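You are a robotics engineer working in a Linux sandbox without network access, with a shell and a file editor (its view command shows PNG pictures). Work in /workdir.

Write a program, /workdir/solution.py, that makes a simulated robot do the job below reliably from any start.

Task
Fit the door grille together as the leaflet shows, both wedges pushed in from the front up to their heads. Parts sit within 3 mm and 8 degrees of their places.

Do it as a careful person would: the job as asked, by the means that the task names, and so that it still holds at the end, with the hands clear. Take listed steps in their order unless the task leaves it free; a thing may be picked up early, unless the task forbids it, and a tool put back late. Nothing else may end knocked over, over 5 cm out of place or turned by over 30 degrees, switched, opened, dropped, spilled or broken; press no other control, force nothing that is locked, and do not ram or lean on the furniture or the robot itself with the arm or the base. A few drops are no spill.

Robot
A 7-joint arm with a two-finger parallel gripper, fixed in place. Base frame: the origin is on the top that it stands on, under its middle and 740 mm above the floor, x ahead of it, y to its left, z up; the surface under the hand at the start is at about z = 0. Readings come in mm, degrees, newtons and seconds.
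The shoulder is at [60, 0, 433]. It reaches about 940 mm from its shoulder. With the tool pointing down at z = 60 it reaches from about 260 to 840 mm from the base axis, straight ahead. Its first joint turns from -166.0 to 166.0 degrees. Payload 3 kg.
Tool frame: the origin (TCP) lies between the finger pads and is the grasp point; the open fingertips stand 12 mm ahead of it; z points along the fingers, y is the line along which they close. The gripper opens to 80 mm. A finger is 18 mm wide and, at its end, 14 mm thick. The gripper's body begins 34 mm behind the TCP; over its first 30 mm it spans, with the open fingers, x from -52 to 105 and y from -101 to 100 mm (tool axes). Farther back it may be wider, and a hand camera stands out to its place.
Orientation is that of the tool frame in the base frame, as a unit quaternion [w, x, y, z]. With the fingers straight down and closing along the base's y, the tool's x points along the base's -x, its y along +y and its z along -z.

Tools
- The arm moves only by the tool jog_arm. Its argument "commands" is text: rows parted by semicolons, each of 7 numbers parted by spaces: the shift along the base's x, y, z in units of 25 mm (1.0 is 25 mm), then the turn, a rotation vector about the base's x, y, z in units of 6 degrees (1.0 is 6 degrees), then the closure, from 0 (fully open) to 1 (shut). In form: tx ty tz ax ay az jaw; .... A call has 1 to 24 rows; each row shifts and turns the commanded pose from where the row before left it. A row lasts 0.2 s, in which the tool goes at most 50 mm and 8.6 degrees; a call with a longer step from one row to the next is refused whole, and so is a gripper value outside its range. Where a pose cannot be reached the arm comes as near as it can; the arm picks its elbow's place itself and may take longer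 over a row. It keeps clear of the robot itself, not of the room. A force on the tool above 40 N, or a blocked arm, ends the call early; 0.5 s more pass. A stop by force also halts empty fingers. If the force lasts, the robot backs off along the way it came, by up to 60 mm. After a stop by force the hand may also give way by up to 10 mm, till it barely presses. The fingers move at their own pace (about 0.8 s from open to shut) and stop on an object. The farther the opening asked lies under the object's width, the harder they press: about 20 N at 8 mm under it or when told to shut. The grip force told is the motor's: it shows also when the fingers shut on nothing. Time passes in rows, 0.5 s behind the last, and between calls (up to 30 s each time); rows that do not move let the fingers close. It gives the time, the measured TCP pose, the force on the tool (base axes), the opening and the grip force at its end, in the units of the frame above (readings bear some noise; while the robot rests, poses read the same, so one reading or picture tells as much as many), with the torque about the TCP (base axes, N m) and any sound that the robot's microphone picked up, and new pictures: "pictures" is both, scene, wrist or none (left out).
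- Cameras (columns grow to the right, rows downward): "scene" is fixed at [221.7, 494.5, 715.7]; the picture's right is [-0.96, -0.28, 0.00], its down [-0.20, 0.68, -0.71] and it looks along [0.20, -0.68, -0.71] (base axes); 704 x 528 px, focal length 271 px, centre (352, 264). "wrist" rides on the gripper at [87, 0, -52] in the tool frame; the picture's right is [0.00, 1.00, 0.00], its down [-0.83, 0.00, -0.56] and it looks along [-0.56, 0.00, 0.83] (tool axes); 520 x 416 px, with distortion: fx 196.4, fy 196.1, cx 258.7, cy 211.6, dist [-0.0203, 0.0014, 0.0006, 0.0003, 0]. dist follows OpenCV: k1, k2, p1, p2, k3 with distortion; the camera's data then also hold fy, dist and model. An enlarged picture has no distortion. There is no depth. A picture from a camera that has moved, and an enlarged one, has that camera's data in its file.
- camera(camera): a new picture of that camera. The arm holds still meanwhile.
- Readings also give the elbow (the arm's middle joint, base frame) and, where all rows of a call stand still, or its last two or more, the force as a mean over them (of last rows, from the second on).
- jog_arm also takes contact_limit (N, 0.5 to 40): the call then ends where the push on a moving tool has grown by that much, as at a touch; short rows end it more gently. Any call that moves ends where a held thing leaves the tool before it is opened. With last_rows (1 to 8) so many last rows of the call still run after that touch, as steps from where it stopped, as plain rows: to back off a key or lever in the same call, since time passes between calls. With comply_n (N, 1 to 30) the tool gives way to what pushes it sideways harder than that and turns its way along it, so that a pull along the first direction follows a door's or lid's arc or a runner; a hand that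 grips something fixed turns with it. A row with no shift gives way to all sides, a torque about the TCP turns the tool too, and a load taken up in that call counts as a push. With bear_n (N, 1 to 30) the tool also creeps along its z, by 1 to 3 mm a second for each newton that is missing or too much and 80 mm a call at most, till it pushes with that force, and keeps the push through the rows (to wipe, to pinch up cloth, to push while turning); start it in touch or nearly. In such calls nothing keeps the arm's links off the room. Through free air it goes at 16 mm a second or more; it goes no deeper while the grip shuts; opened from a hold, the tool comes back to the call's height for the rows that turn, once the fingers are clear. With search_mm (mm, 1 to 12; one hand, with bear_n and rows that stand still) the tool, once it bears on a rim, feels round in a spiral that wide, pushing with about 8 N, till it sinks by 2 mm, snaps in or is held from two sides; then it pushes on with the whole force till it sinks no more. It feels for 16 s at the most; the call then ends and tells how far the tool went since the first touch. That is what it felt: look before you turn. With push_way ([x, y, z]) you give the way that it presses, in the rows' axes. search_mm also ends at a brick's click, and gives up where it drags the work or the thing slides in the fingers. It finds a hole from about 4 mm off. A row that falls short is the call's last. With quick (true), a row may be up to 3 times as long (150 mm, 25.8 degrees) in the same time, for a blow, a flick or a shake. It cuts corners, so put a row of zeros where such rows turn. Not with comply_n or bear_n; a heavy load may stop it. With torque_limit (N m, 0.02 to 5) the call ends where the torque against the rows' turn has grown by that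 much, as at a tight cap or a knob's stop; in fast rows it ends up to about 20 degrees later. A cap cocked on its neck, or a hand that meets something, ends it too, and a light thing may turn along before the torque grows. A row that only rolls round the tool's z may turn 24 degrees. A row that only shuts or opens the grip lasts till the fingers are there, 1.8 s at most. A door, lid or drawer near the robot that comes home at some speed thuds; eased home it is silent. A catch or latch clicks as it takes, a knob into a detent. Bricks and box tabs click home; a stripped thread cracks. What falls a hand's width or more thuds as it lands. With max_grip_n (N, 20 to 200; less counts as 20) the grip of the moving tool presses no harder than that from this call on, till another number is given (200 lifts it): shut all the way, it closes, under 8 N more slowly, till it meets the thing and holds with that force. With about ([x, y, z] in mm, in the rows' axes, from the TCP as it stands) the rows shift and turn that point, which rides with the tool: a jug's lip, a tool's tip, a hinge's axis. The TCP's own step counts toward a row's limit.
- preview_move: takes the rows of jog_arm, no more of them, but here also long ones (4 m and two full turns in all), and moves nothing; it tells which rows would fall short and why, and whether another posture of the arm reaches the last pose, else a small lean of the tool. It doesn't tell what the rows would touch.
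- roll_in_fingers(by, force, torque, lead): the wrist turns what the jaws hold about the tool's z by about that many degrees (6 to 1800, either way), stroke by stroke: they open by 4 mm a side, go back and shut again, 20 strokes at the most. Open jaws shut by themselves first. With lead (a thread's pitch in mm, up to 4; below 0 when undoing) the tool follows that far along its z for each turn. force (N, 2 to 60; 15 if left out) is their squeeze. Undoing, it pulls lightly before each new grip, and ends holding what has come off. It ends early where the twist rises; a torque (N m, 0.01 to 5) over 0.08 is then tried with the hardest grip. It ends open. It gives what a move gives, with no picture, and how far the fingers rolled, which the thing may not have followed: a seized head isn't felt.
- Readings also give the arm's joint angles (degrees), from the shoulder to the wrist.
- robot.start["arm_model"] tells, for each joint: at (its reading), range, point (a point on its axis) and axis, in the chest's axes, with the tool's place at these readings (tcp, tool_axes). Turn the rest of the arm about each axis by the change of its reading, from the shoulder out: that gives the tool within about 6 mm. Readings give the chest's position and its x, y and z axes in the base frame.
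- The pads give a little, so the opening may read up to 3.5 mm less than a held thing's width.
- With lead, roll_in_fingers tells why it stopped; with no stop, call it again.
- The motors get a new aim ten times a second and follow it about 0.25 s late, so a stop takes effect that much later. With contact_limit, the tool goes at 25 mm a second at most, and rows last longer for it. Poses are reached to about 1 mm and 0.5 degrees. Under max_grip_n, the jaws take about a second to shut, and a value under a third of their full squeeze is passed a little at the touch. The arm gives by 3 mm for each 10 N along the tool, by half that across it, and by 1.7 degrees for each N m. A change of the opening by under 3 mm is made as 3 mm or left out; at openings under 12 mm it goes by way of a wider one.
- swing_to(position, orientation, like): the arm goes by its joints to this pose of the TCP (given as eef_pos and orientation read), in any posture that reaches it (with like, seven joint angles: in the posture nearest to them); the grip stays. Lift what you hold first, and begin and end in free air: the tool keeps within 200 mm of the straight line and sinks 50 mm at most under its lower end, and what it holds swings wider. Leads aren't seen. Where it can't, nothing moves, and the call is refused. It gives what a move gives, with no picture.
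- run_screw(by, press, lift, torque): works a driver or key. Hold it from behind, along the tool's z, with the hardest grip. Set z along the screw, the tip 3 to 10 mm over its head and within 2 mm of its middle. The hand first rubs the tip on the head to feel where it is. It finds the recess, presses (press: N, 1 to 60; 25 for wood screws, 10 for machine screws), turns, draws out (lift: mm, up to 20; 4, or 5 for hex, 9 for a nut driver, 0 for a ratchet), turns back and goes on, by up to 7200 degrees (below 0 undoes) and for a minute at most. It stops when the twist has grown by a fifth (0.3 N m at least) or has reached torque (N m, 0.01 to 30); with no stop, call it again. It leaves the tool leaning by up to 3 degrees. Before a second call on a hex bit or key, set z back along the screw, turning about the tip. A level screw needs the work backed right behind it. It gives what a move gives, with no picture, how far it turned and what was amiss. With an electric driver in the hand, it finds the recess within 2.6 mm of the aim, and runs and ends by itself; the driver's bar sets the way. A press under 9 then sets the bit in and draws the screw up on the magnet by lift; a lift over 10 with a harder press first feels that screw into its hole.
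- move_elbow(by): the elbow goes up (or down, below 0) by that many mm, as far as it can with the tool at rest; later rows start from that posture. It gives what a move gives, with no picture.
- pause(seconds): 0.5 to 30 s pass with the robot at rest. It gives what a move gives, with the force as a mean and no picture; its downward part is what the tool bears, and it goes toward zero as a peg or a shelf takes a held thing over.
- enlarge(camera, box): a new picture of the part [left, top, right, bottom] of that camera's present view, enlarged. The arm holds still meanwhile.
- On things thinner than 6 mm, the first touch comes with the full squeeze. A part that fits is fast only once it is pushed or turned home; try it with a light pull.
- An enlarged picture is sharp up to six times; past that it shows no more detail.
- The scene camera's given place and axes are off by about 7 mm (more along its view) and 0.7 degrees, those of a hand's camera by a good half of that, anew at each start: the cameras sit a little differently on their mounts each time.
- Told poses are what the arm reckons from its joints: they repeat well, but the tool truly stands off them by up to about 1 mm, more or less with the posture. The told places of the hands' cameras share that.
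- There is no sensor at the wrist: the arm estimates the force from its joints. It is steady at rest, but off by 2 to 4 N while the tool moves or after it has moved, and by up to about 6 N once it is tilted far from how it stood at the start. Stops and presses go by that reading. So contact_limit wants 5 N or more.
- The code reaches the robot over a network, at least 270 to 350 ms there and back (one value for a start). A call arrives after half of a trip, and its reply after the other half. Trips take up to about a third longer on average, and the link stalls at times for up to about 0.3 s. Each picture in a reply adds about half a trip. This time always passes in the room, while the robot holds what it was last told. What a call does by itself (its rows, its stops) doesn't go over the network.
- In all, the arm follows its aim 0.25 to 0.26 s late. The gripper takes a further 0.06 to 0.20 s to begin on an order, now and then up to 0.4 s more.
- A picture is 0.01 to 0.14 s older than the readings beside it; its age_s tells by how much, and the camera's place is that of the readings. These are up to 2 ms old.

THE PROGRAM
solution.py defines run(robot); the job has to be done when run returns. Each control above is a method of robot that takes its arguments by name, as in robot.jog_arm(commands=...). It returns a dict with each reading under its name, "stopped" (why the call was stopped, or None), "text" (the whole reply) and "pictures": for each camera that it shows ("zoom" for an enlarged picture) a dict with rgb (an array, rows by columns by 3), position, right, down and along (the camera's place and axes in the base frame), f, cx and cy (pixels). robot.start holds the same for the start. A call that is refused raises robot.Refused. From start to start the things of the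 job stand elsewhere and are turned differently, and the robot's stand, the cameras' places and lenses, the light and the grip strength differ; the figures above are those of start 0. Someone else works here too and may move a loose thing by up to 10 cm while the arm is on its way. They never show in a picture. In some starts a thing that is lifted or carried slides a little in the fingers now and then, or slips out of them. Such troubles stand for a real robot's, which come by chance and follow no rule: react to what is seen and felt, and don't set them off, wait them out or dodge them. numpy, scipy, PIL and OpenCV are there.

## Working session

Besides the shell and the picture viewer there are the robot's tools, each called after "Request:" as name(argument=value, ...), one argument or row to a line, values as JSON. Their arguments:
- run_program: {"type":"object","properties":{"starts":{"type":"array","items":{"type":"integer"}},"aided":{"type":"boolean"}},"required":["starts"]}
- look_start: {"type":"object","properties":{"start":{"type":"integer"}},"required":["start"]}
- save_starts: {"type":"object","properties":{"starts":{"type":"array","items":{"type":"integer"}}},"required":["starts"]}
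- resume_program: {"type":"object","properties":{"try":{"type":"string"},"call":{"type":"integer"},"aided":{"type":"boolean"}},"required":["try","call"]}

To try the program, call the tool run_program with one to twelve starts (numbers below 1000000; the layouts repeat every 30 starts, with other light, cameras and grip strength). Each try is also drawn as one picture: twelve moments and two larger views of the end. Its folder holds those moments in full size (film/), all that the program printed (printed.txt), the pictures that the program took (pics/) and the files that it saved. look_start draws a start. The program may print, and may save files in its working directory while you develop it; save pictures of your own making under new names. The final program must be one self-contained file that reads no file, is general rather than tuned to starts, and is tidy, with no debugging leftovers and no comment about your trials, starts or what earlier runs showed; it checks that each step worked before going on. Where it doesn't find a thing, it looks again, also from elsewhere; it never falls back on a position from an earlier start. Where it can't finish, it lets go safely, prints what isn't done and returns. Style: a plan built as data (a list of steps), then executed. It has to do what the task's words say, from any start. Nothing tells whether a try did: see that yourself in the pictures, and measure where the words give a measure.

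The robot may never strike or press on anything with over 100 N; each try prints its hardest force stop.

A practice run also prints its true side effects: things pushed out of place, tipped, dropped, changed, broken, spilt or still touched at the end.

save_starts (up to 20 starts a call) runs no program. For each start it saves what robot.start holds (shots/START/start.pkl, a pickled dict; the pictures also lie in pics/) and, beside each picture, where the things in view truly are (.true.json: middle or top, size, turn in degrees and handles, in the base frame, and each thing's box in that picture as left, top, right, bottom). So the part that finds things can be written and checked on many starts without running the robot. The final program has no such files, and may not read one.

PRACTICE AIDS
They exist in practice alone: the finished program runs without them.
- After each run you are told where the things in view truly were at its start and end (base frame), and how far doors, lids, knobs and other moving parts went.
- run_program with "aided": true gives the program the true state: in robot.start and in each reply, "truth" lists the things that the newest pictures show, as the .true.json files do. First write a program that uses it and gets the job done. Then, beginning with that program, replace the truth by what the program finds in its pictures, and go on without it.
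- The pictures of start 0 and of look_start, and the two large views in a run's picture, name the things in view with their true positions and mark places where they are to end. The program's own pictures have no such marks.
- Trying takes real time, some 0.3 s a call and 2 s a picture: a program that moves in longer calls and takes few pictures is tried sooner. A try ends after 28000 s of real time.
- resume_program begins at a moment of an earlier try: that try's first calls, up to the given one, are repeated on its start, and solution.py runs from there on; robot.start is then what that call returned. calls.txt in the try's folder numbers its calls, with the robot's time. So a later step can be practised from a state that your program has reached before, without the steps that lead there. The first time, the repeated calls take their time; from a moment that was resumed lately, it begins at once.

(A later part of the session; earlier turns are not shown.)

```bash
cd /workdir && cat src/d_kin.py src/e_arm.py src/f_find.py
```

```text
# ---------------------------------------------------------------------------
# The arm's joints
# ---------------------------------------------------------------------------

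DOWN = np.diag([-1.0, 1.0, -1.0, 1.0])      # fingers straight down, camera towards the base's -x
WRIST = np.array([(-125, 52), (-165, 55), (-215, 56)])      # balls round the arm: place on the tool's z, radius
FOREARM = np.array([(0, 0, 58), (0, 45, 62), (0, 85, 62), (-60, 85, 52), (-120, 75, 52), (-70, 10, 52),
                    (-170, 35, 62), (-230, 0, 66), (-300, 0, 66)])  # places along joints 5 and 6, radius


class Chain:
    """Forward and inverse kinematics, with the upper arm and the forearm rolled as little as may be."""

    STIFF = np.array([0, 0, 4, 0, 1, 0, 0])

    def __init__(self, start):
        model = start["arm_model"]
        chest = shift(*start["chest position"])
        chest[:3, :3] = np.transpose(start["chest axes"])
        tool = shift(*model["tcp"])
        tool[:3, :3] = Rotation.from_matrix(np.transpose(model["tool_axes"])).as_matrix()
        self.tool = chest @ tool
        self.at = np.array(model["at"], float)
        self.points = apply(chest, model["point"])
        self.axes = unit(np.array(model["axis"], float) @ chest[:3, :3].T)
        self.cross = np.array([np.cross(np.eye(3), axis) for axis in self.axes])
        self.low, self.high = np.transpose(model["range"]) + [[8, 5, 8, 34, 8, 8, 10], [-8, -5, -8, -2, -8, -8, -10]]

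    def forward(self, joints):
        """The tool's pose, and a point on each joint's axis with its direction."""
        change = np.radians(joints - self.at)[:, None, None]
        turns = np.eye(3) + np.sin(change) * self.cross + (1 - np.cos(change)) * (self.cross @ self.cross)
        T, step, points, axes = np.eye(4), np.eye(4), np.empty((7, 3)), np.empty((7, 3))
        for i, (R, point, axis) in enumerate(zip(turns, self.points, self.axes)):
            points[i], axes[i] = T[:3, :3] @ point + T[:3, 3], T[:3, :3] @ axis
            step[:3, :3], step[:3, 3] = R, point - R @ point
            T = T @ step
        return T @ self.tool, points, axes

    def solve(self, pose, near=None):
        """Joint angles that reach a pose, or None. With near, the solution next to that posture."""
        if near is None:
            wrist = apply(pose, [0, 0, -200]) - self.points[0]
            joints = np.array([math.degrees(math.atan2(wrist[1], wrist[0])), 15, 0, 120, 0, 45, 0])
            left = inv(self.forward(joints)[0]) @ pose
            joints[6] = math.degrees(math.atan2(left[1, 0] - left[0, 1], left[0, 0] + left[1, 1]))
        else:
            joints = np.array(near, float)
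        for _ in range(30):
            tool, points, axes = self.forward(joints)
            miss = np.r_[(pose - tool)[:3, 3] / 300, Rotation.from_matrix((pose @ tool.T)[:3, :3]
                         - np.outer(pose[:3, 3], tool[:3, 3])).as_rotvec()]
            J = np.c_[np.cross(axes, tool[:3, 3] - points) / 300, axes].T
            u, gains, v = np.linalg.svd(J)
            step = np.degrees((miss @ u * gains / (gains ** 2 + 1e-4)) @ v[:6])
            step -= v[6] * (v[6] @ (self.STIFF * (joints + step))) / (v[6] @ (self.STIFF * v[6]) + 0.2)
            if np.abs(miss).max() < 2e-4 and np.abs(step).max() < 0.3:
                if near is None:
                    joints[6] = (joints[6] - self.low[6] + 20) % 360 + self.low[6] - 20
                return joints if ((joints >= self.low) & (joints <= self.high)).all() else None
            joints += step * min(1, 30 / np.abs(step).max())
        return None


def hand_boxes(opening):
    """The hand as boxes in the tool frame: lower and upper corners."""
    w = opening / 2
    fingers = [[(-9, w, -7), (9, w + 14.5, 12)], [(-10.5, w, -20), (10.5, w + 20, -7)],
               [(-11, w, -34), (11, w + 26, -20)]]
    mirrored = [[(low[0], -high[1], low[2]), (high[0], -low[1], high[2])] for low, high in fingers]
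    body = [[(-23, -104, -100), (23, 104, -32)], [(-31, -100, -102), (31, 100, -55)],
            [(-53, -28, -92), (0, 28, -47)], [(87, -21, -80), (112, 21, -39)],
            [(69, -21, -90), (100, 21, -51)], [(0, -12, -108), (90, 12, -66)], [(-26, -95, -145), (26, 95, -100)]]
    return np.array(fingers + mirrored + body, float)


def hand_shape(opening):
    shape = Shape()
    for low, high in hand_boxes(opening)[:7]:
        shape.box(*(high - low + 1)[:2], low[2], high[2] + 0.5, DARK, *((high + low) / 2)[:2], edged=False)
    return shape


def box_gaps(points, boxes):
    """For each box, how far it stays from the nearest of these points (40 mm at most)."""
    points = points[((points > boxes[:, 0].min(0) - 40) & (points < boxes[:, 1].max(0) + 40)).all(1)]
    outside = np.abs(points[:, None] - boxes.mean(1)) - (boxes[:, 1] - boxes[:, 0]) / 2
    return (np.linalg.norm(np.maximum(outside, 0), axis=2) + np.minimum(outside.max(2), 0)).min(0, initial=40)


def between(a, b, spacing):
    """Poses along the straight way from a to b."""
    way = way_between(a, b)
    count = math.ceil((apart(a, b) * (1, 2)).max() / spacing) + 1
    return [shift(*(a[:3, 3] + k * way[:3])) @ turn(way[3:], k) @ shift(*-a[:3, 3]) @ a
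            for k in np.linspace(0, 1, count)]


class Room:
    """Everything the arm has to keep off: points on things, and planes such as the table top."""

    LEAST = np.array([0.5, 0.5, 1.0])       # gaps that the fingers, the hand's body and a load must keep

    def __init__(self, chain, cloud, planes):
        self.chain, self.cloud, self.tree, self.planes = chain, cloud, cKDTree(cloud), np.array(planes, float)

    def box_gaps(self, pose, boxes):
        normals, offsets = self.planes[:, :3], self.planes[:, 3]
        to_planes = (apply(pose, boxes.mean(1)) @ normals.T + offsets
                     - (boxes[:, 1] - boxes[:, 0]) / 2 @ np.abs(normals @ pose[:3, :3]).T)
        return np.minimum(box_gaps(apply(inv(pose), self.cloud), boxes), to_planes.min(1))

    def gaps(self, pose, opening, load=None):
        """How far the fingers, the hand's body and a load, given in the tool frame, stay from everything."""
        hand = self.box_gaps(pose, hand_boxes(opening))
        carried = 40 if load is None else self.box_gaps(pose @ load.pose, load.shape.bounds[None])[0]
        return np.array([hand[:6].min(), hand[6:].min(), carried])

    def links_gap(self, joints):
        tool, points, axes = self.chain.forward(joints)
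        centres = np.concatenate([apply(tool, WRIST[:, :1] * Z), points[4] + FOREARM[:, :2] @ axes[4:6]])
        room = np.c_[self.tree.query(centres)[0], centres @ self.planes[:, :3].T + self.planes[:, 3]]
        return (room.min(1) - np.r_[WRIST[:, 1], FOREARM[:, 2]]).min()

    def toll(self, poses, opening, load=None, least=LEAST, joints=None):
        """How awkward it is to pass through these poses in straight lines: infinite where it can't be done."""
        gaps, bend = np.full(3, 40.0), 0.0
        for pose in (poses[-1], *(p for a, b in pairwise(poses) for p in between(a, b, 12))):
            gaps = np.minimum(gaps, self.gaps(pose, opening, load))
            if (gaps < least).any():
                return math.inf
        for pose in poses:
            before, joints = joints, self.chain.solve(pose, joints)
            if joints is None or self.links_gap(joints) < 0:
                return math.inf
            bend = max(bend, abs(joints[4]) - 50, 2 * abs(joints[2]) - 50,
                       0 if before is None else 2 * np.abs(joints - before).max() - 50)
        return ((3, 14) - gaps[:2]).clip(0) @ (0.3, 0.2) + ((1, 4) - gaps[:2]).clip(0) @ (6, 2) + bend / 15

    def swing_is_free(self, first, last, opening, load=None, leeway=0):
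        """Whether the joints can go straight from one posture to the other."""
        path = np.linspace(first, last, int((np.abs(last - first) * (4, 4, 4, 4, 2, 2, 1)).max() / 9) + 2)
        margins = 16 - leeway + 14 * np.sin(np.linspace(0, np.pi, len(path))) * min(1, len(path) / 12)
        return all(self.gaps(self.chain.forward(joints)[0], opening, load).min() >= margin
                   and self.links_gap(joints) >= 5 - leeway for joints, margin in zip(path, margins))


# ---------------------------------------------------------------------------
# Moving the arm and taking pictures
# ---------------------------------------------------------------------------

EMPTY = 2.0                                 # an opening under which the fingers hold nothing


class Setback(Exception):
    """A move or a check went wrong; the step has to be looked at anew."""


class Slip(Setback):
    def __init__(self):
        super().__init__("it has left the fingers")


class Arm:
    """The robot's calls in terms of poses. aim is the commanded pose, pose the measured one."""

    def __init__(self, robot):
        self.robot, self.chain = robot, Chain(robot.start)
        self.mount = Mount((4, 4, 4, 0.5, 0.5, 0.5))
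        self.opening = 80.0
        self.note(robot.start)
        self.aim = self.pose
        self.lens = View(robot.start["pictures"]["wrist"], self.mount)
        self.camera_readings = [twist(inv(self.pose) @ self.lens.told)]

    @property
    def camera(self):
        """The wrist camera's told place in the tool frame."""
        return untwist(np.median(self.camera_readings, 0))

    @property
    def span(self):
        """How far the fingers stand apart."""
        return max(self.opening, self.width)

    @property
    def lag(self):
        """Where the aim lies as seen from the measured pose; it stays about the same while the arm goes on."""
        return inv(self.pose) @ self.aim

    def note(self, reply):
        """Takes over a reply's readings; tells whether the call ran to its end."""
        self.pose = shift(*reply["eef_pos"])
        self.pose[:3, :3] = Rotation.from_quat(np.roll(reply["orientation"], -1)).as_matrix()
        self.joints, self.width = np.array(reply["joint angles"], float), reply["grip_width"]
        self.force = np.array(reply["ft_force"], float)
        if reply["stopped"]:
            self.aim = self.pose
            if "left the tool" in reply["stopped"]:
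                raise Slip()
        return not reply["stopped"]

    def rows(self, steps):
        return ";".join(" ".join(f"{v:.5f}" for v in (*step[:3] / 25, *step[3:] / 6, 1 - self.opening / 80))
                        for step in steps)

    def jog(self, steps, **options):
        return all(self.note(self.robot.jog_arm(commands=self.rows(steps[i:i + 24]), pictures="none", **options))
                   for i in range(0, len(steps), 24))

    def line(self, *goals, pace=25.0, **options):
        """Goes straight from pose to pose, pace mm a row; tells whether it got there unhindered."""
        steps = []
        for goal in goals:
            count = max(1, math.ceil((apart(self.aim, goal) / (pace, 5)).max()))
            steps += [way_between(self.aim, goal) / count] * count
            self.aim = goal
        return self.jog(steps, **options)

    def reaches(self, *goals):
        """Whether the robot itself expects to get through these poses."""
        steps = [way_between(a, b) for a, b in pairwise([self.aim, *goals])]
        return "fall short" not in self.robot.preview_move(commands=self.rows(steps))["text"]

    def swing(self, last):
        """Goes by the joints to a posture, or along the same way by short straight lines."""
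        goal = self.chain.forward(last)[0]
        quaternion = np.roll(Rotation.from_matrix(goal[:3, :3]).as_quat(), 1)
        try:
            reply = self.robot.swing_to(position=goal[:3, 3].tolist(), orientation=quaternion.tolist(),
                                        like=last.tolist())
        except self.robot.Refused:
            postures = np.linspace(self.joints, last, 2 + int(np.abs(last - self.joints).max() / 10))
            return self.line(*(self.chain.forward(joints)[0] for joints in postures[1:]))
        self.aim = goal
        return self.note(reply)

    def jaws(self, opening):
        if opening != self.opening:
            self.opening = float(opening)
            self.jog([np.zeros(6)])

    def wait(self):
        self.note(self.robot.pause(seconds=1.5))

    def view(self, points=None):
        """A picture from the wrist, enlarged to the part that shows these points if that gains anything."""
        box = None
        if points is not None:
            self.lens.told = self.pose @ self.camera
            box = self.lens.box_around(points)
        reply = self.robot.camera(camera="wrist") if box is None else self.robot.enlarge(camera="wrist", box=box)
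        view = View(reply["pictures"]["wrist" if box is None else "zoom"], self.mount)
        self.camera_readings.append(twist(inv(self.pose) @ view.told))
        self.pose = view.told @ inv(self.camera)
        view.hand = [Thing("hand", hand_shape(self.width), self.pose)]
        return view

    def pad_views(self):
        """Pictures of the open finger tips, with the camera placed in the tool frame."""
        views = [self.view(apply(self.pose, corners * (2, 1, 2))) for corners, _ in PADS.pieces]
        for view in views:
            view.told, view.hand = self.camera, []
        return views

    def facing(self, point, distance, yaw, tilt):
        """The tool pose from which the wrist camera looks at a point."""
        pose = turn(Z, yaw) @ turn(Y, tilt) @ DOWN
        return shift(*(point - apply(pose @ self.camera, Z * distance))) @ pose


# ---------------------------------------------------------------------------
# Finding things anywhere in a picture
# ---------------------------------------------------------------------------

class Rest:
    """A way in which a shape may stand or lie, at some height over the table.

    period is the turn about the vertical after which it looks the same, lean how far it may be tilted."""

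    def __init__(self, shape, period, rotation=np.eye(4), height=0.0, lean=0.1):
        corners = apply(rotation, shape.corners)
        self.shape, self.period, self.height, self.lean = shape, period, height, lean
        self.pose = shift(*-(corners.min(0) + corners.max(0))[:2] / 2, height - corners[:, 2].min()) @ rotation
        self.span = np.linalg.norm(apply(self.pose, shape.corners)[:, :2], axis=1).max()
        self.step = float(np.clip(self.span / 25, 2.5, 8))
        self.release = self.pose            # where the fingers let go of it

    def tipped(self, axis, degrees, height=0.0):
        """The same rest, reached by letting go of the shape while it leans, some height over the table."""
        rest, leaning = copy(self), turn(axis, degrees) @ self.pose
        foot = self.shape.corners[apply(leaning, self.shape.corners)[:, 2].argmin()]
        rest.release = shift(*apply(self.pose, foot)[:2], height) @ shift(*-apply(leaning, foot)) @ leaning
        return rest

    def thing(self, name, place):
        """The shape resting at a place on the table, free to slide and turn there."""
        slack = (5, 5, 0.02 + (self.lean > 1), self.lean, self.lean, 10 if self.period else 0)
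        return Thing(name, self.shape, place @ self.pose, slack, inv(self.pose))

    @cached_property
    def marks(self):
        """Points of the shape that show from above, their paints, and points just beside it."""
        skin = self.shape.skin
        upward = skin[:, 1] @ self.pose[2, :3]
        shows = upward > -0.2
        for _, planes in self.shape.pieces:
            shows &= (skin.sum(1) @ planes[:, :3].T + planes[:, 3]).max(1) > 0
        weight = np.cumsum(shows * (upward + 0.5))
        chosen = np.searchsorted(weight, np.linspace(0.005, 0.995, 80) * weight[-1])
        corners = apply(self.pose, self.shape.corners)
        hull = corners[ConvexHull(corners[:, :2]).vertices]
        way = np.r_[0, np.cumsum(np.linalg.norm((np.roll(hull, -1, 0) - hull)[:, :2], axis=1))]
        at = np.linspace(0, way[-1], 36, endpoint=False)
        rim = np.transpose([np.interp(at, way[:-1], column, period=way[-1]) for column in hull.T])
        outward = unit(np.cross(np.roll(rim, -1, 0) - np.roll(rim, 1, 0), Z))
        return apply(self.pose, skin[chosen, 0]), self.shape.paint[chosen], rim + (1.5 + 1.2 * self.step) * outward


def grid(centre, radius, step):
    """Points on a level disc."""
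    offsets = np.mgrid[-radius:radius + 1:step, -radius:radius + 1:step, 0:1].reshape(3, -1).T
    return centre + offsets[np.linalg.norm(offsets, axis=1) <= radius]


def commonest_colours(view, points):
    """Up to three colours that cover the most of these points."""
    pixels = view.project(points)[0]
    u, v = pixels[view.shows(pixels)].round().astype(int).T
    colours, found = view.colours[v, u], []
    while len(found) < 3 and len(colours) > 20:
        distance = (((colours[:, None] - colours[::4]) / (0.15, 0.015, 0.02)) ** 2).sum(2)
        alike = distance[:, (distance < 1).sum(0).argmax()] < 5
        found.append(np.median(colours[alike], 0))
        colours = colours[~alike]
    return found


def proposals(views, things, rest, places, heading):
    """Scores and places on the table where a resting shape's paints suit what the things leave unexplained."""
    points, paints, beside = rest.marks
    main = np.bincount(paints).argmax()
    masks = [view.unexplained(things) for view in views]
    probes = points[paints == main]
    probes = probes[np.argsort(np.linalg.norm(probes[:, :2], axis=1))[:2]]
    probes = np.concatenate([apply(turn(Z, yaw), probes) for yaw in range(0, 360, 90)])
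    seen, suits = np.zeros((2, len(views), len(places)))
    for k, (view, mask) in enumerate(zip(views, masks)):
        near = view.shows(view.project(places + Z * probes[0, 2])[0], -40)
        at = view.index(places[near, None] + probes)
        seen[k, near], suits[k, near] = mask[at].max(1), (view.paints[main] * mask)[at].max(1)
    keep = suits.sum(0) > 0.35 * seen.sum(0)
    places, seen = places[keep], seen[:, keep] > 0
    turns = math.ceil(math.radians(rest.period) * rest.span / (2 * rest.step)) or 1
    yaws = heading + np.linspace(0, rest.period, turns, endpoint=False)
    sums = np.zeros((4, len(places), turns))
    for view, mask, near in zip(views, masks, seen):
        inside, outside = view.paints * mask, (0.25 * view.paints[TABLE] - 0.5 * view.paints[main]) * mask
        for k, yaw in enumerate(yaws):
            on, off = (view.index(places[near, None] + apply(turn(Z, yaw), p)) for p in (points, beside))
            sums[:, near, k] += [values.mean(1) for values in (inside[(paints, *on)], mask[on], outside[off], mask[off])]
    scores = sums[0] / (sums[1] + 0.15) + sums[2] / (sums[3] + 0.15)
    best = scores.max(1)
    while best.max(initial=0) > 0.25:
        i = best.argmax()
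        yield scores[i].max(), shift(*places[i]) @ turn(Z, yaws[scores[i].argmax()])
        distance = np.linalg.norm(places - places[i], axis=1)
        best -= (distance < 6 + 1.5 * rest.step) + 0.03 * (distance < 50)


def support(view, thing, others):
    """How well a picture bears out a thing's edges and its paints (0 to 1), and how much of it shows."""
    every = 1 + len(thing.shape.skin) // 500
    skin, paints = thing.shape.skin[::every], thing.shape.paint[::every]
    points = apply(thing.pose, skin[:, 0])
    pixels = view.project(points)[0]
    if not view.shows(pixels).any():
        return 0.0, 0.0, 0.0
    facing = (unit(view.pose[:3, 3] - points) * (skin[:, 1] @ thing.pose[:3, :3].T)).sum(1).clip(0)
    facing *= ~view.hidden(points, [thing])
    seen = facing * view.shows(pixels) * ~view.hidden(points, others)
    edges, directions, rim = view.contour(thing, others, 3.0)
    if rim.sum() < 6 or not seen.any():
        return 0.0, 0.0, 0.0
    edges = apply(thing.pose, edges[rim])
    edge_pixels, normals = view.across(edges, directions[rim] @ thing.pose[:3, :3].T)
    reach = np.maximum(1.3 * view.f[0] / view.project(edges)[1], 1.8)
    offset, strength = view.nearest_edges(edge_pixels, normals, reach)
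    borne = strength * np.maximum(1 - (offset / reach) ** 2, 0)
    facing_each_way = (normals @ circle(2, 0, n=24)[:12, :2].T) ** 4
    weakest = ((borne @ facing_each_way + 2 * borne.mean()) / (facing_each_way.sum(0) + 2)).min()
    return ((borne.mean() + weakest) / 2,
            view.paints[(paints, *view.index(points))] @ seen / seen.sum(), seen.sum() / facing.sum())


def verdict(thing, views, others):
    """How well several pictures bear a thing out (0 to 1); None if too little of it shows."""
    edges, paints, seen = np.transpose([support(view, thing, others) for view in views])
    return np.average(edges * paints, weights=seen ** 2) if seen.sum() > 0.35 else None


def hops_on_table(thing):
    """Other starts for the fit of a resting thing. The holes of a rail also match when it is half a pitch off."""
    long = np.ptp(thing.shape.bounds[:, 0]) > 200
    return [shift(*way) for way in both_ways(3 * X, 3 * Y, *[PITCH / 2 * X] * int(long))]


def settle(thing, views, others, reach, hops=()):
    """Fits a thing, also from starts some hops aside (in the axes of its pivot); returns the best verdict."""
    def attempt(pose, reaches):
        trial = replace(thing, pose=pose)
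        fit([trial], views, others, reaches=reaches)
        return verdict(trial, views, others) or 0.0, trial.pose

    score, thing.pose = attempt(thing.pose, np.geomspace(reach, 1, 5))
    for _ in range(3):
        trials = [attempt(thing.pose @ thing.pivot @ hop @ inv(thing.pivot), (2, 1.4, 1)) for hop in hops]
        better, pose = max(trials, key=lambda trial: trial[0], default=(0, None))
        if better < 1.04 * score + 0.01:
            break
        score, thing.pose = better, pose
    return score


def loosen(thing, views, others, score):
    """Lets a resting thing lean where several pictures show that it does; returns the verdict on it."""
    level = inv(thing.pose) @ shift(*thing.middle) @ turn(Z, yaw_of(thing.pose @ thing.pivot))
    tilts = np.degrees(5 / np.ptp(apply(inv(level), thing.shape.corners), axis=0)[1::-1]) * 2
    trial = replace(thing, slack=(5, 5, 5, *tilts, 10), pivot=level)
    hops = [*(turn(axis) for axis in both_ways(X * tilts[0], Y * tilts[1])), shift(z=4), *hops_on_table(thing)]
    leaning = settle(trial, views, others, 3, hops)
    if leaning < 1.15 * score + 0.02 or trial.corners[:, 2].min() < -2:
        return score
    thing.pose, thing.slack = trial.pose, (5, 5, 0.1, 0.2, 0.2, 10)
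    thing.pivot = inv(trial.pose) @ shift(*trial.middle) @ turn(Z, yaw_of(trial.pose @ level))
    return leaning


def overlaps(thing, other, share=0.2):
    """Whether more than a share of a thing lies inside another."""
    if np.linalg.norm(thing.middle - other.middle) > sum(np.linalg.norm(np.ptp(t.shape.bounds, axis=0)) / 2
                                                        for t in (thing, other)):
        return False
    skin = thing.shape.skin[::1 + len(thing.shape.skin) // 400]
    points = apply(inv(other.pose) @ thing.pose, skin[:, 0] - 1.2 * skin[:, 1])
    inside = [(points @ planes[:, :3].T + planes[:, 3]).max(1) < 0 for _, planes in other.shape.pieces]
    return np.any(inside, 0).mean() > share
```

```bash
cd /workdir && cat src/g_kinds.py src/i_choose.py
```

```text
# ---------------------------------------------------------------------------
# The kinds of parts, how to hold them, and the plan
# ---------------------------------------------------------------------------

@dataclass(eq=False)
class Grip:
    """The tool's pose in a part's frame, before and after the closing fingers have turned the part their way.

    A grip with a landing of its own is a makeshift: it serves only to set the part down elsewhere."""
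    pose: np.ndarray
    settled: np.ndarray
    width: float
    cost: float
    spare: float = 14.0         # room between the open fingers and the part, both sides together
    gape: float = 0.0           # more of it, to come over a part that lies askew
    landing: Rest = None

    @property
    def parting(self):
        return self.width + self.spare

    @property
    def opening(self):
        return self.parting + self.gape


def grips(pad, yaws, tilts, width, cost=0.0, axes=np.eye(4), skew=np.eye(4), backs=(0,), **how):
    """Grips with the pads' middle at a point or some way back from it.

    In the axes given they close level at these yaws, tilted about the closing line."""
    ways = [(axes @ turn(Z, yaw) @ turn(Y, tilt) @ DOWN @ shift(z=-3.5 - back), cost + abs(tilt) / 20 + back / 3)
            for yaw, tilt, back in product(yaws, tilts, backs)]
    return [Grip(shift(*pad) @ skew @ way, shift(*pad) @ way, width, total, **how) for way, total in ways]


@dataclass(eq=False)
class Kind:
    """rests: the usual ways to be found; fallen: the ways to lie after a fall."""
    name: str
    shape: Shape
    rests: list
    fallen: list = ()
    grips: list = ()
    turns: tuple = (0,)         # turns about its own z that suit its seat
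    entries: tuple = ()         # shifts off its seat at which it is checked on its way in
    push: float = 10.0          # newtons to press it home with
    rise: float = 8.0           # how far it has to be lifted to come clear of what it rests on
    approach: float = 55.0      # how far the hand comes and goes along its fingers
    drop: float = 0.0           # how far it slides down to its seat by itself
    laid: Rest = None           # how it is set down on the table
    leaning: list = ()          # ways for a long part to lie with one end on something

    def backed(self, tool):
        return tool @ shift(z=-self.approach)


ROUND = range(0, 360, 15)


def picket_kind(name, shape, turns, lying):
    holds = (grips((0, 0, 156.5), ROUND, [0, *both_ways(10, 20, 30)], 10, spare=16)
             + grips((0, 0, 114), ROUND, both_ways(45, 60, 75, 90), 10, 2, backs=(3, 5.5, 8)))
    return Kind(name, shape, [Rest(shape, 0, height=8, lean=0.6)], [Rest(shape, 360, turn(Y, lying), lean=0.6)], holds,
                turns, [Z * 105, Z * 28], rise=38,
                leaning=[Rest(shape, 360, turn(Y, lying + a), lean=3) for a in both_ways(7, 16)])


def gape(length, width, degrees):
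    """How much wider a rectangle gets when it is turned from lying along the pads."""
    return length * abs(math.sin(math.radians(degrees))) + width * (math.cos(math.radians(degrees)) - 1)


def rail_kind(name, shape, width, hover, drop):
    """A rail that leans turns on edge in the fingers; it is then stood on the table and pushed over."""
    flat = Rest(shape, 180)
    holds = (grips((0, 0, 7.5), (0, 180), [0], width, spare=12) + grips((0, 0, 9.8), (0, 180), [0], width, 1, spare=12)
             + grips((0, 0, 13), (0, 180), both_ways(10), width, 2, spare=12))
    for side in (1, -1):
        landing = flat.tipped(X, -89 * side)
        for skew, x, (y, spare) in product(range(0, 79, 6), (0, 45, -45), ((0, 12), (2.5, 9), (-2.5, 9))):
            holds += grips((x, 0, RAIL / 2), (0, 180), [0], RAIL, 3 + abs(x) / 15 + abs(y), turn(X, 90 * side),
                           turn(X, -skew * side) @ shift(z=y), (1,), spare=spare, gape=gape(width, RAIL, skew),
                           landing=landing)
    rests = [Rest(shape, 180, height=12), Rest(shape, 360, turn(X, 40), lean=5)]
    return Kind(name, shape, rests, [flat, Rest(shape, 180, turn(X, 90))], holds, (0, 180),
                [Z * (hover + 16), Z * hover], rise=15, drop=drop, laid=flat,
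                leaning=[Rest(shape, 360, turn(Y, a), lean=3) for a in (4, 10)])


def wedge_kind():
    upright, holds = Rest(WEDGE, 360), []
    for yaw, cost in ((90, 2), (270, 0)):
        holds += (grips((0, -17.5, 10.5), [yaw], [0], 12, cost)
                  + grips((0, -19.5, 14), [yaw], both_ways(15, 30, 45), 12, cost))
        for skew in range(-30, 31, 6):
            how = {"skew": turn(Z, skew), "landing": upright}
            holds += grips((0, -15, 14.5), [yaw], [0, *both_ways(30, 40, 45, 50)], 12, 2 + abs(skew) / 10,
                           spare=12, gape=gape(20, 12, skew), **how)
            for y in (8, 15):
                holds += grips((0, y, 13.6), [yaw], both_ways(36, 42, 48), 14, 6 + abs(skew) / 10, **how)
        for skew in range(-15, 16, 5):
            holds += grips((0, 0, 13.6), [yaw + 90], [0, *both_ways(30, 40, 48)], 50, 4 + abs(skew) / 4,
                           skew=turn(Z, skew), spare=12, landing=upright)
    sides = {side: Rest(WEDGE, 360, turn(Y, -90 * side)) for side in (1, -1)}
    for side, yaw in product((1, -1), (0, 180)):
        camera_low = (side > 0) == (yaw == 0)
        holds += grips((7.2 * side, 0, 4.5), [yaw], [66 if camera_low else -40], 50, 3, spare=10,
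                       landing=upright.tipped(Y, -14 * side, 8))
    holds += grips((0, -15, 7.5), (90, 270), [180], 12, 3, spare=12, landing=sides[1].tipped(Y, -89))
    holds += grips((0, -13.5, 8), (0, 180), [0], 12, 3, turn(X, 90) @ turn(Y, 180) @ turn(Z, 90), spare=12,
                   landing=sides[1].tipped(X, 89))
    fallen = [*sides.values(), Rest(WEDGE, 360, turn(Y, 180)), Rest(WEDGE, 360, turn(X, 90))]
    return Kind("brass wedge", WEDGE, [upright], fallen, holds, (0,),
                [np.array([0, -42, 22]), np.array([0, -36, 1.5])], push=14, approach=30, laid=upright)


def ring_kind():
    """A ring that lies flat is taken by its wall, with one finger inside."""
    holds = (grips((0, 0, 43.5), (0, 180), [0, *both_ways(6)], 8.2, spare=16)
             + grips((0, 0, 46), (0, 180), both_ways(11, 16), 8.2, 1, spare=16))
    for side, bearing in product((1, -1), (0, *both_ways(15, 30))):
        wall = shift(z=25.8) @ turn(Y, bearing) @ shift(0, -5.6 * side, 14.9) @ turn(X, 90 * side)
        holds += grips(np.zeros(3), (0, 180), [0], 7.5, 3 + abs(bearing) / 15, wall, spare=8)
    flat = [Rest(RING, 360, turn(X, 90), lean=0.6)]
    return Kind("copper ring", RING, [Rest(RING, 180, height=7, lean=0.6)], flat, holds, (0, 180), [Z * 84, Z * 13],
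                rise=24)


def finial_kind(name, shape, lying):
    upright = Rest(shape, 0)
    holds = (grips((0, 0, 10.5), ROUND, [0], 19) + grips((0, 0, 13.8), ROUND, both_ways(12, 22, 32, 45), 19)
             + grips((0, 0, 11), ROUND, both_ways(45, 60, 75, 90), 19, 1, backs=(1, 3.5, 6))
             + grips((0, 0, 34), ROUND, [0, *both_ways(*range(14, 68, 7))], 21.6, 4, landing=upright))
    return Kind(name, shape, [upright], [Rest(shape, 360, turn(Y, lying), lean=0.6)], holds, ROUND, [Z * 40, Z * 21],
                laid=upright)


TWISTED_PICKET = picket_kind("twisted picket", TWISTED, (0, 90, 180, 270), 90)
BEADED_PICKET = picket_kind("beaded picket", BEADED, ROUND, 93.6)
SLOTTED_RAIL = rail_kind("slotted rail", SLOTTED, 24, POST_TOP - LEDGE + 5, 35)
CAP_RAIL = rail_kind("cap rail", CAP, 28, POST_TOP - SHOULDER + 5, 0)
BALL_FINIAL = finial_kind("ball finial", BALL, 87.6)
BUD_FINIAL = finial_kind("bud finial", BUD, 90)
COPPER_RING = ring_kind()
BRASS_WEDGE = wedge_kind()
KINDS = {kind.name: kind for kind in (TWISTED_PICKET, BEADED_PICKET, SLOTTED_RAIL, CAP_RAIL, COPPER_RING, BRASS_WEDGE,
                                      BALL_FINIAL, BUD_FINIAL)}

GRILLE_FRAME = Kind("frame", FRAME, [Rest(FRAME, 180)])
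LEAFLET_STAND = Kind("leaflet", LEAFLET, [Rest(LEAFLET, 360)])
HOLDERS = [Kind("picket rack", RACK, [Rest(RACK, 180)]), Kind("ring tray", TRAY, [Rest(TRAY, 180)]),
           Kind("rail rest", REST, [Rest(REST, 180)])]


@dataclass(eq=False)
class Step:
    """One part goes to a seat, given in the frame of the thing that takes it.

    review lists the kinds of parts to look over once more afterwards."""
    what: str
    kind: Kind
    onto: Kind
    seat: tuple
    review: tuple = ()

    def seat_among(self, things):
        return next(thing for thing in things if thing.name == self.onto.name).pose @ shift(*self.seat)


TOP = SHOULDER + RAIL
PLAN = [
    Step("left twisted picket", TWISTED_PICKET, GRILLE_FRAME, (-PITCH, 0, BAR - 22)),
    Step("right twisted picket", TWISTED_PICKET, GRILLE_FRAME, (PITCH, 0, BAR - 22)),
    Step("beaded picket", BEADED_PICKET, GRILLE_FRAME, (0, 0, BAR - 22)),
    Step("slotted rail", SLOTTED_RAIL, GRILLE_FRAME, (0, 0, LEDGE)),
    Step("first ring", COPPER_RING, SLOTTED_RAIL, (-1.5 * PITCH, 0, 1)),
    Step("second ring", COPPER_RING, SLOTTED_RAIL, (-0.5 * PITCH, 0, 1)),
    Step("third ring", COPPER_RING, SLOTTED_RAIL, (0.5 * PITCH, 0, 1)),
    Step("fourth ring", COPPER_RING, SLOTTED_RAIL, (1.5 * PITCH, 0, 1), review=(SLOTTED_RAIL, COPPER_RING)),
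    Step("cap rail", CAP_RAIL, GRILLE_FRAME, (0, 0, SHOULDER)),
    Step("left wedge", BRASS_WEDGE, GRILLE_FRAME, (-POST, 1.35, TOP)),
    Step("right wedge", BRASS_WEDGE, GRILLE_FRAME, (POST, 1.35, TOP)),
    Step("left ball finial", BALL_FINIAL, GRILLE_FRAME, (-PITCH, 0, TOP)),
    Step("right ball finial", BALL_FINIAL, GRILLE_FRAME, (PITCH, 0, TOP)),
    Step("bud finial", BUD_FINIAL, GRILLE_FRAME, (0, 0, TOP), review=(CAP_RAIL, BRASS_WEDGE, BALL_FINIAL, BUD_FINIAL)),
]


# ---------------------------------------------------------------------------
# Choosing a part, a grip and a place to set something down
# ---------------------------------------------------------------------------

@dataclass(eq=False)
class Move:
    """A part, the grip to take it with, and the pose to bring it to. If that isn't its seat, laid is how it will lie."""
    cost: float
    part: Thing
    grip: Grip
    goal: np.ndarray = None
    laid: Thing = None


def cheapest(moves):
    return min(filter(None, moves), key=lambda move: move.cost, default=None)


def half_in(part, seat):
    """Whether a loose part is on its way into a seat."""
    return np.linalg.norm(part.middle - apply(seat, part.shape.middle)) < 30


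def odd_grips(part):
    """Makeshift grips that close level across a part however it lies, to carry it as it is."""
    kind = KINDS[part.name]
    rest = max(filter(None, (kind.laid, *kind.fallen)), key=lambda rest: rest.pose[2, :3] @ part.pose[2, :3])
    off = part.pose @ inv(rest.pose)
    landing = rest.tipped(twist(turn(Z, -yaw_of(off)) @ off)[3:], 1)
    points = apply(part.pose, np.r_[part.shape.skin[:, 0], part.shape.corners])
    length = np.ptp(points[:, :2], axis=0).max()
    for yaw, tilt, along, up in product(ROUND, (0, -22, 22, 36, 48), (0, *both_ways(length / 5)), (0, 3, 7)):
        tool = shift(*part.middle + up * Z) @ turn(Z, yaw_of(off) + yaw) @ shift(along) @ turn(Y, tilt) @ DOWN
        x, y, z = apply(shift(z=3.5) @ inv(tool), points).T
        passed, padded = (np.abs(x) < 11) & (z < 15), (np.abs(x) < 8) & (z > -6) & (z < 10)
        if padded.sum() < 10 or np.ptp(y[passed]) > 60 or z.min() < -30:
            continue
        width, ends = np.ptp(y[padded]), np.array([y[padded].min(), y[padded].max()])
        touches = [np.c_[x, z][padded & (np.abs(y - end) < 0.7)].mean(0) for end in ends]
        askew, beyond = np.linalg.norm(touches[0] - touches[1]) / width, 2 * np.abs(y[passed] - ends.mean()).max() - width
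        if askew < 0.5 and beyond < 12:
            pose = inv(part.pose) @ tool @ shift(0, ends.mean(), -3.5)
            yield Grip(pose, pose, width, 5 + 10 * askew + beyond / 2 + up / 3 + abs(tilt) / 20 + abs(along) / 15, 10,
                       beyond, landing)


class Chooser:
    """Rates ways of taking and leaving a part among some things. Barred tool poses are left out."""

    def __init__(self, bench, things, part, grips, barred):
        self.arm, self.things = bench.arm, [thing for thing in things if thing is not part]
        self.room = bench.room(self.things)
        self.part, self.kind, self.barred, self.known = part, KINDS[part.name], barred, {}
        self.grips = sorted(grips, key=lambda grip: grip.cost)

    def toll(self, way, opening, watched):
        """The toll on a way of the hand. It grips at the second pose and looks from the third at a pose watched."""
        key = (np.round(way, 2) + 0.0).tobytes(), opening
            barred = any((apart(way[1], other) < (8, 12)).all() for other in self.barred)
            self.known[key] = math.inf if barred else self.room.toll(way, opening)
            if self.known[key] < math.inf:
                self.arm.lens.told = way[2] @ self.arm.camera
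                skin = self.kind.shape.skin[::1 + len(self.kind.shape.skin) // 60, 0]
                self.known[key] += 8 * self.arm.lens.hidden(apply(watched, skin), self.things).mean()

    def at_rest(self, pose, grip, leaving=False):
        """The toll on taking the part from a pose on the bench, or on leaving it there."""
        tool, opening = (pose @ grip.settled, grip.parting) if leaving else (pose @ grip.pose, grip.opening)
        if tool[2, 2] > 0.3:
            return math.inf
        return self.toll([shift(z=self.kind.rise) @ tool, tool, self.kind.backed(tool)], opening, pose)

    def at_seat(self, seat, grip):
        poses = [seat @ shift(*offset) for offset in (Z * self.kind.drop, *self.kind.entries[::-1])]
        way = [pose @ grip.pose for pose in poses]
        return self.toll([self.kind.backed(way[0]), *way], grip.opening, poses[1])

    def takes(self, pose):
        """The moves that take the part up from a pose, plain grips first."""
        return (Move(cost, self.part, grip) for grip in self.grips
                if (cost := grip.cost + self.at_rest(pose, grip)) < math.inf)

    def can_take(self):
        return any(self.takes(self.part.pose))

    def to_seat(self, pose, seat):
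        """The best move from a pose to a seat; None if there is none."""
        best = Move(math.inf, self.part, None)
        goals = sorted((apart(pose, seat @ turn(Z, yaw))[1] / 120, yaw) for yaw in self.kind.turns)
        for grip in self.grips:
            if grip.cost < best.cost and not grip.landing:
                taken = grip.cost + self.at_rest(pose, grip)
                for cost, yaw in goals:
                    goal = seat @ turn(Z, yaw)
                    if taken + cost < best.cost and (total := taken + cost + self.at_seat(goal, grip)) < best.cost:
                        best = Move(total, self.part, grip, goal)
        return best if best.grip else None

    def to_spot(self, spots, onward):
        """A good move to a spot. For a rest, spots lists (cost, place); onward tells what it costs to go on from there."""
        takes = [take for take in self.takes(self.part.pose) if take.grip.landing or self.kind.laid]
        moves = []
        for take in sorted(takes, key=lambda take: take.cost)[:3]:
            rest = take.grip.landing or self.kind.laid
            options = (replace(take, cost=take.cost + cost + toll + onward(place @ rest.pose),
                               goal=place @ rest.release, laid=rest.thing(self.kind.name, place))
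                       for cost, place in spots(rest)
                       if (toll := self.at_rest(place @ rest.release, take.grip, True)) < math.inf)
            moves += islice((move for move in options if move.cost < math.inf), 8)
        return cheapest(moves)


class Planner:
    """Finds the next move for the first of the steps still to do, with odd grips if need be."""

    def __init__(self, bench, steps, barred, odd):
        self.bench, self.steps, self.barred, self.odd = bench, steps, barred, odd

    def chooser(self, part, things, as_it_lies=True):
        grips = [*KINDS[part.name].grips, *(odd_grips(part) if self.odd and as_it_lies else ())]
        return Chooser(self.bench, things, part, grips, self.barred)

    def last_step(self, part):
        return [step for step in self.steps if step.kind.name == part.name][-1]

    def foresee(self, step):
        """The things that stay where they are, as they will stand when it is a step's turn."""
        things = self.bench.without(*self.bench.loose)
        for earlier in self.steps[:self.steps.index(step)]:
            things.append(Thing(earlier.kind.name, earlier.kind.shape, earlier.seat_among(things)))
        return things

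    def aside(self, part):
        """A move that sets a part down where it can be taken when its turn comes; None if there is none."""
        step = self.last_step(part)
        things = self.foresee(step)
        later, seat = self.chooser(part, [*things, *self.bench.loose], False), step.seat_among(things)

        def onward(pose):
            if move := later.to_seat(pose, seat):
                return move.cost
            turning_over = cheapest(take for take in later.takes(pose) if pose[2, 2] < 0.9 and step.kind.laid)
            return 30 + turning_over.cost if turning_over else math.inf

        return self.chooser(part, self.bench.things).to_spot(cache(lambda rest: self.bench.spots(part, rest)), onward)

    def make_room(self, part):
        """A move that sets aside a neighbour which keeps the hand off a part; None if there is none."""
        if self.chooser(part, self.bench.things).can_take():
            return None
        near = [other for other in self.bench.loose if other is not part and KINDS[other.name].laid
                and np.linalg.norm(other.cloud - part.middle, axis=1).min() < 160]
        near.sort(key=lambda other: np.linalg.norm(other.middle - part.middle))
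        for group in (*([other] for other in near), near):
            if self.chooser(part, self.bench.without(*group)).can_take():
                if move := next(filter(None, map(self.aside, group)), None):
                    return move
        return None

    def next_move(self):
        """A move that makes way, or else one to the step's seat; None if there is neither."""
        step, things = self.steps[0], self.bench.things
        for part in self.bench.loose:
            later = self.last_step(part)
            if later.kind is not step.kind and not self.chooser(part, self.foresee(later)).can_take():
                if move := self.aside(part) or self.make_room(part):
                    return move
        seat = step.seat_among(things)
        parts = [part for part in self.bench.loose if part.name == step.kind.name]
        parts = [part for part in parts if half_in(part, seat)] or parts
        return (cheapest(self.chooser(part, things, False).to_seat(part.pose, seat) for part in parts)
                or cheapest(map(self.aside, parts)) or cheapest(map(self.make_room, parts)))
```

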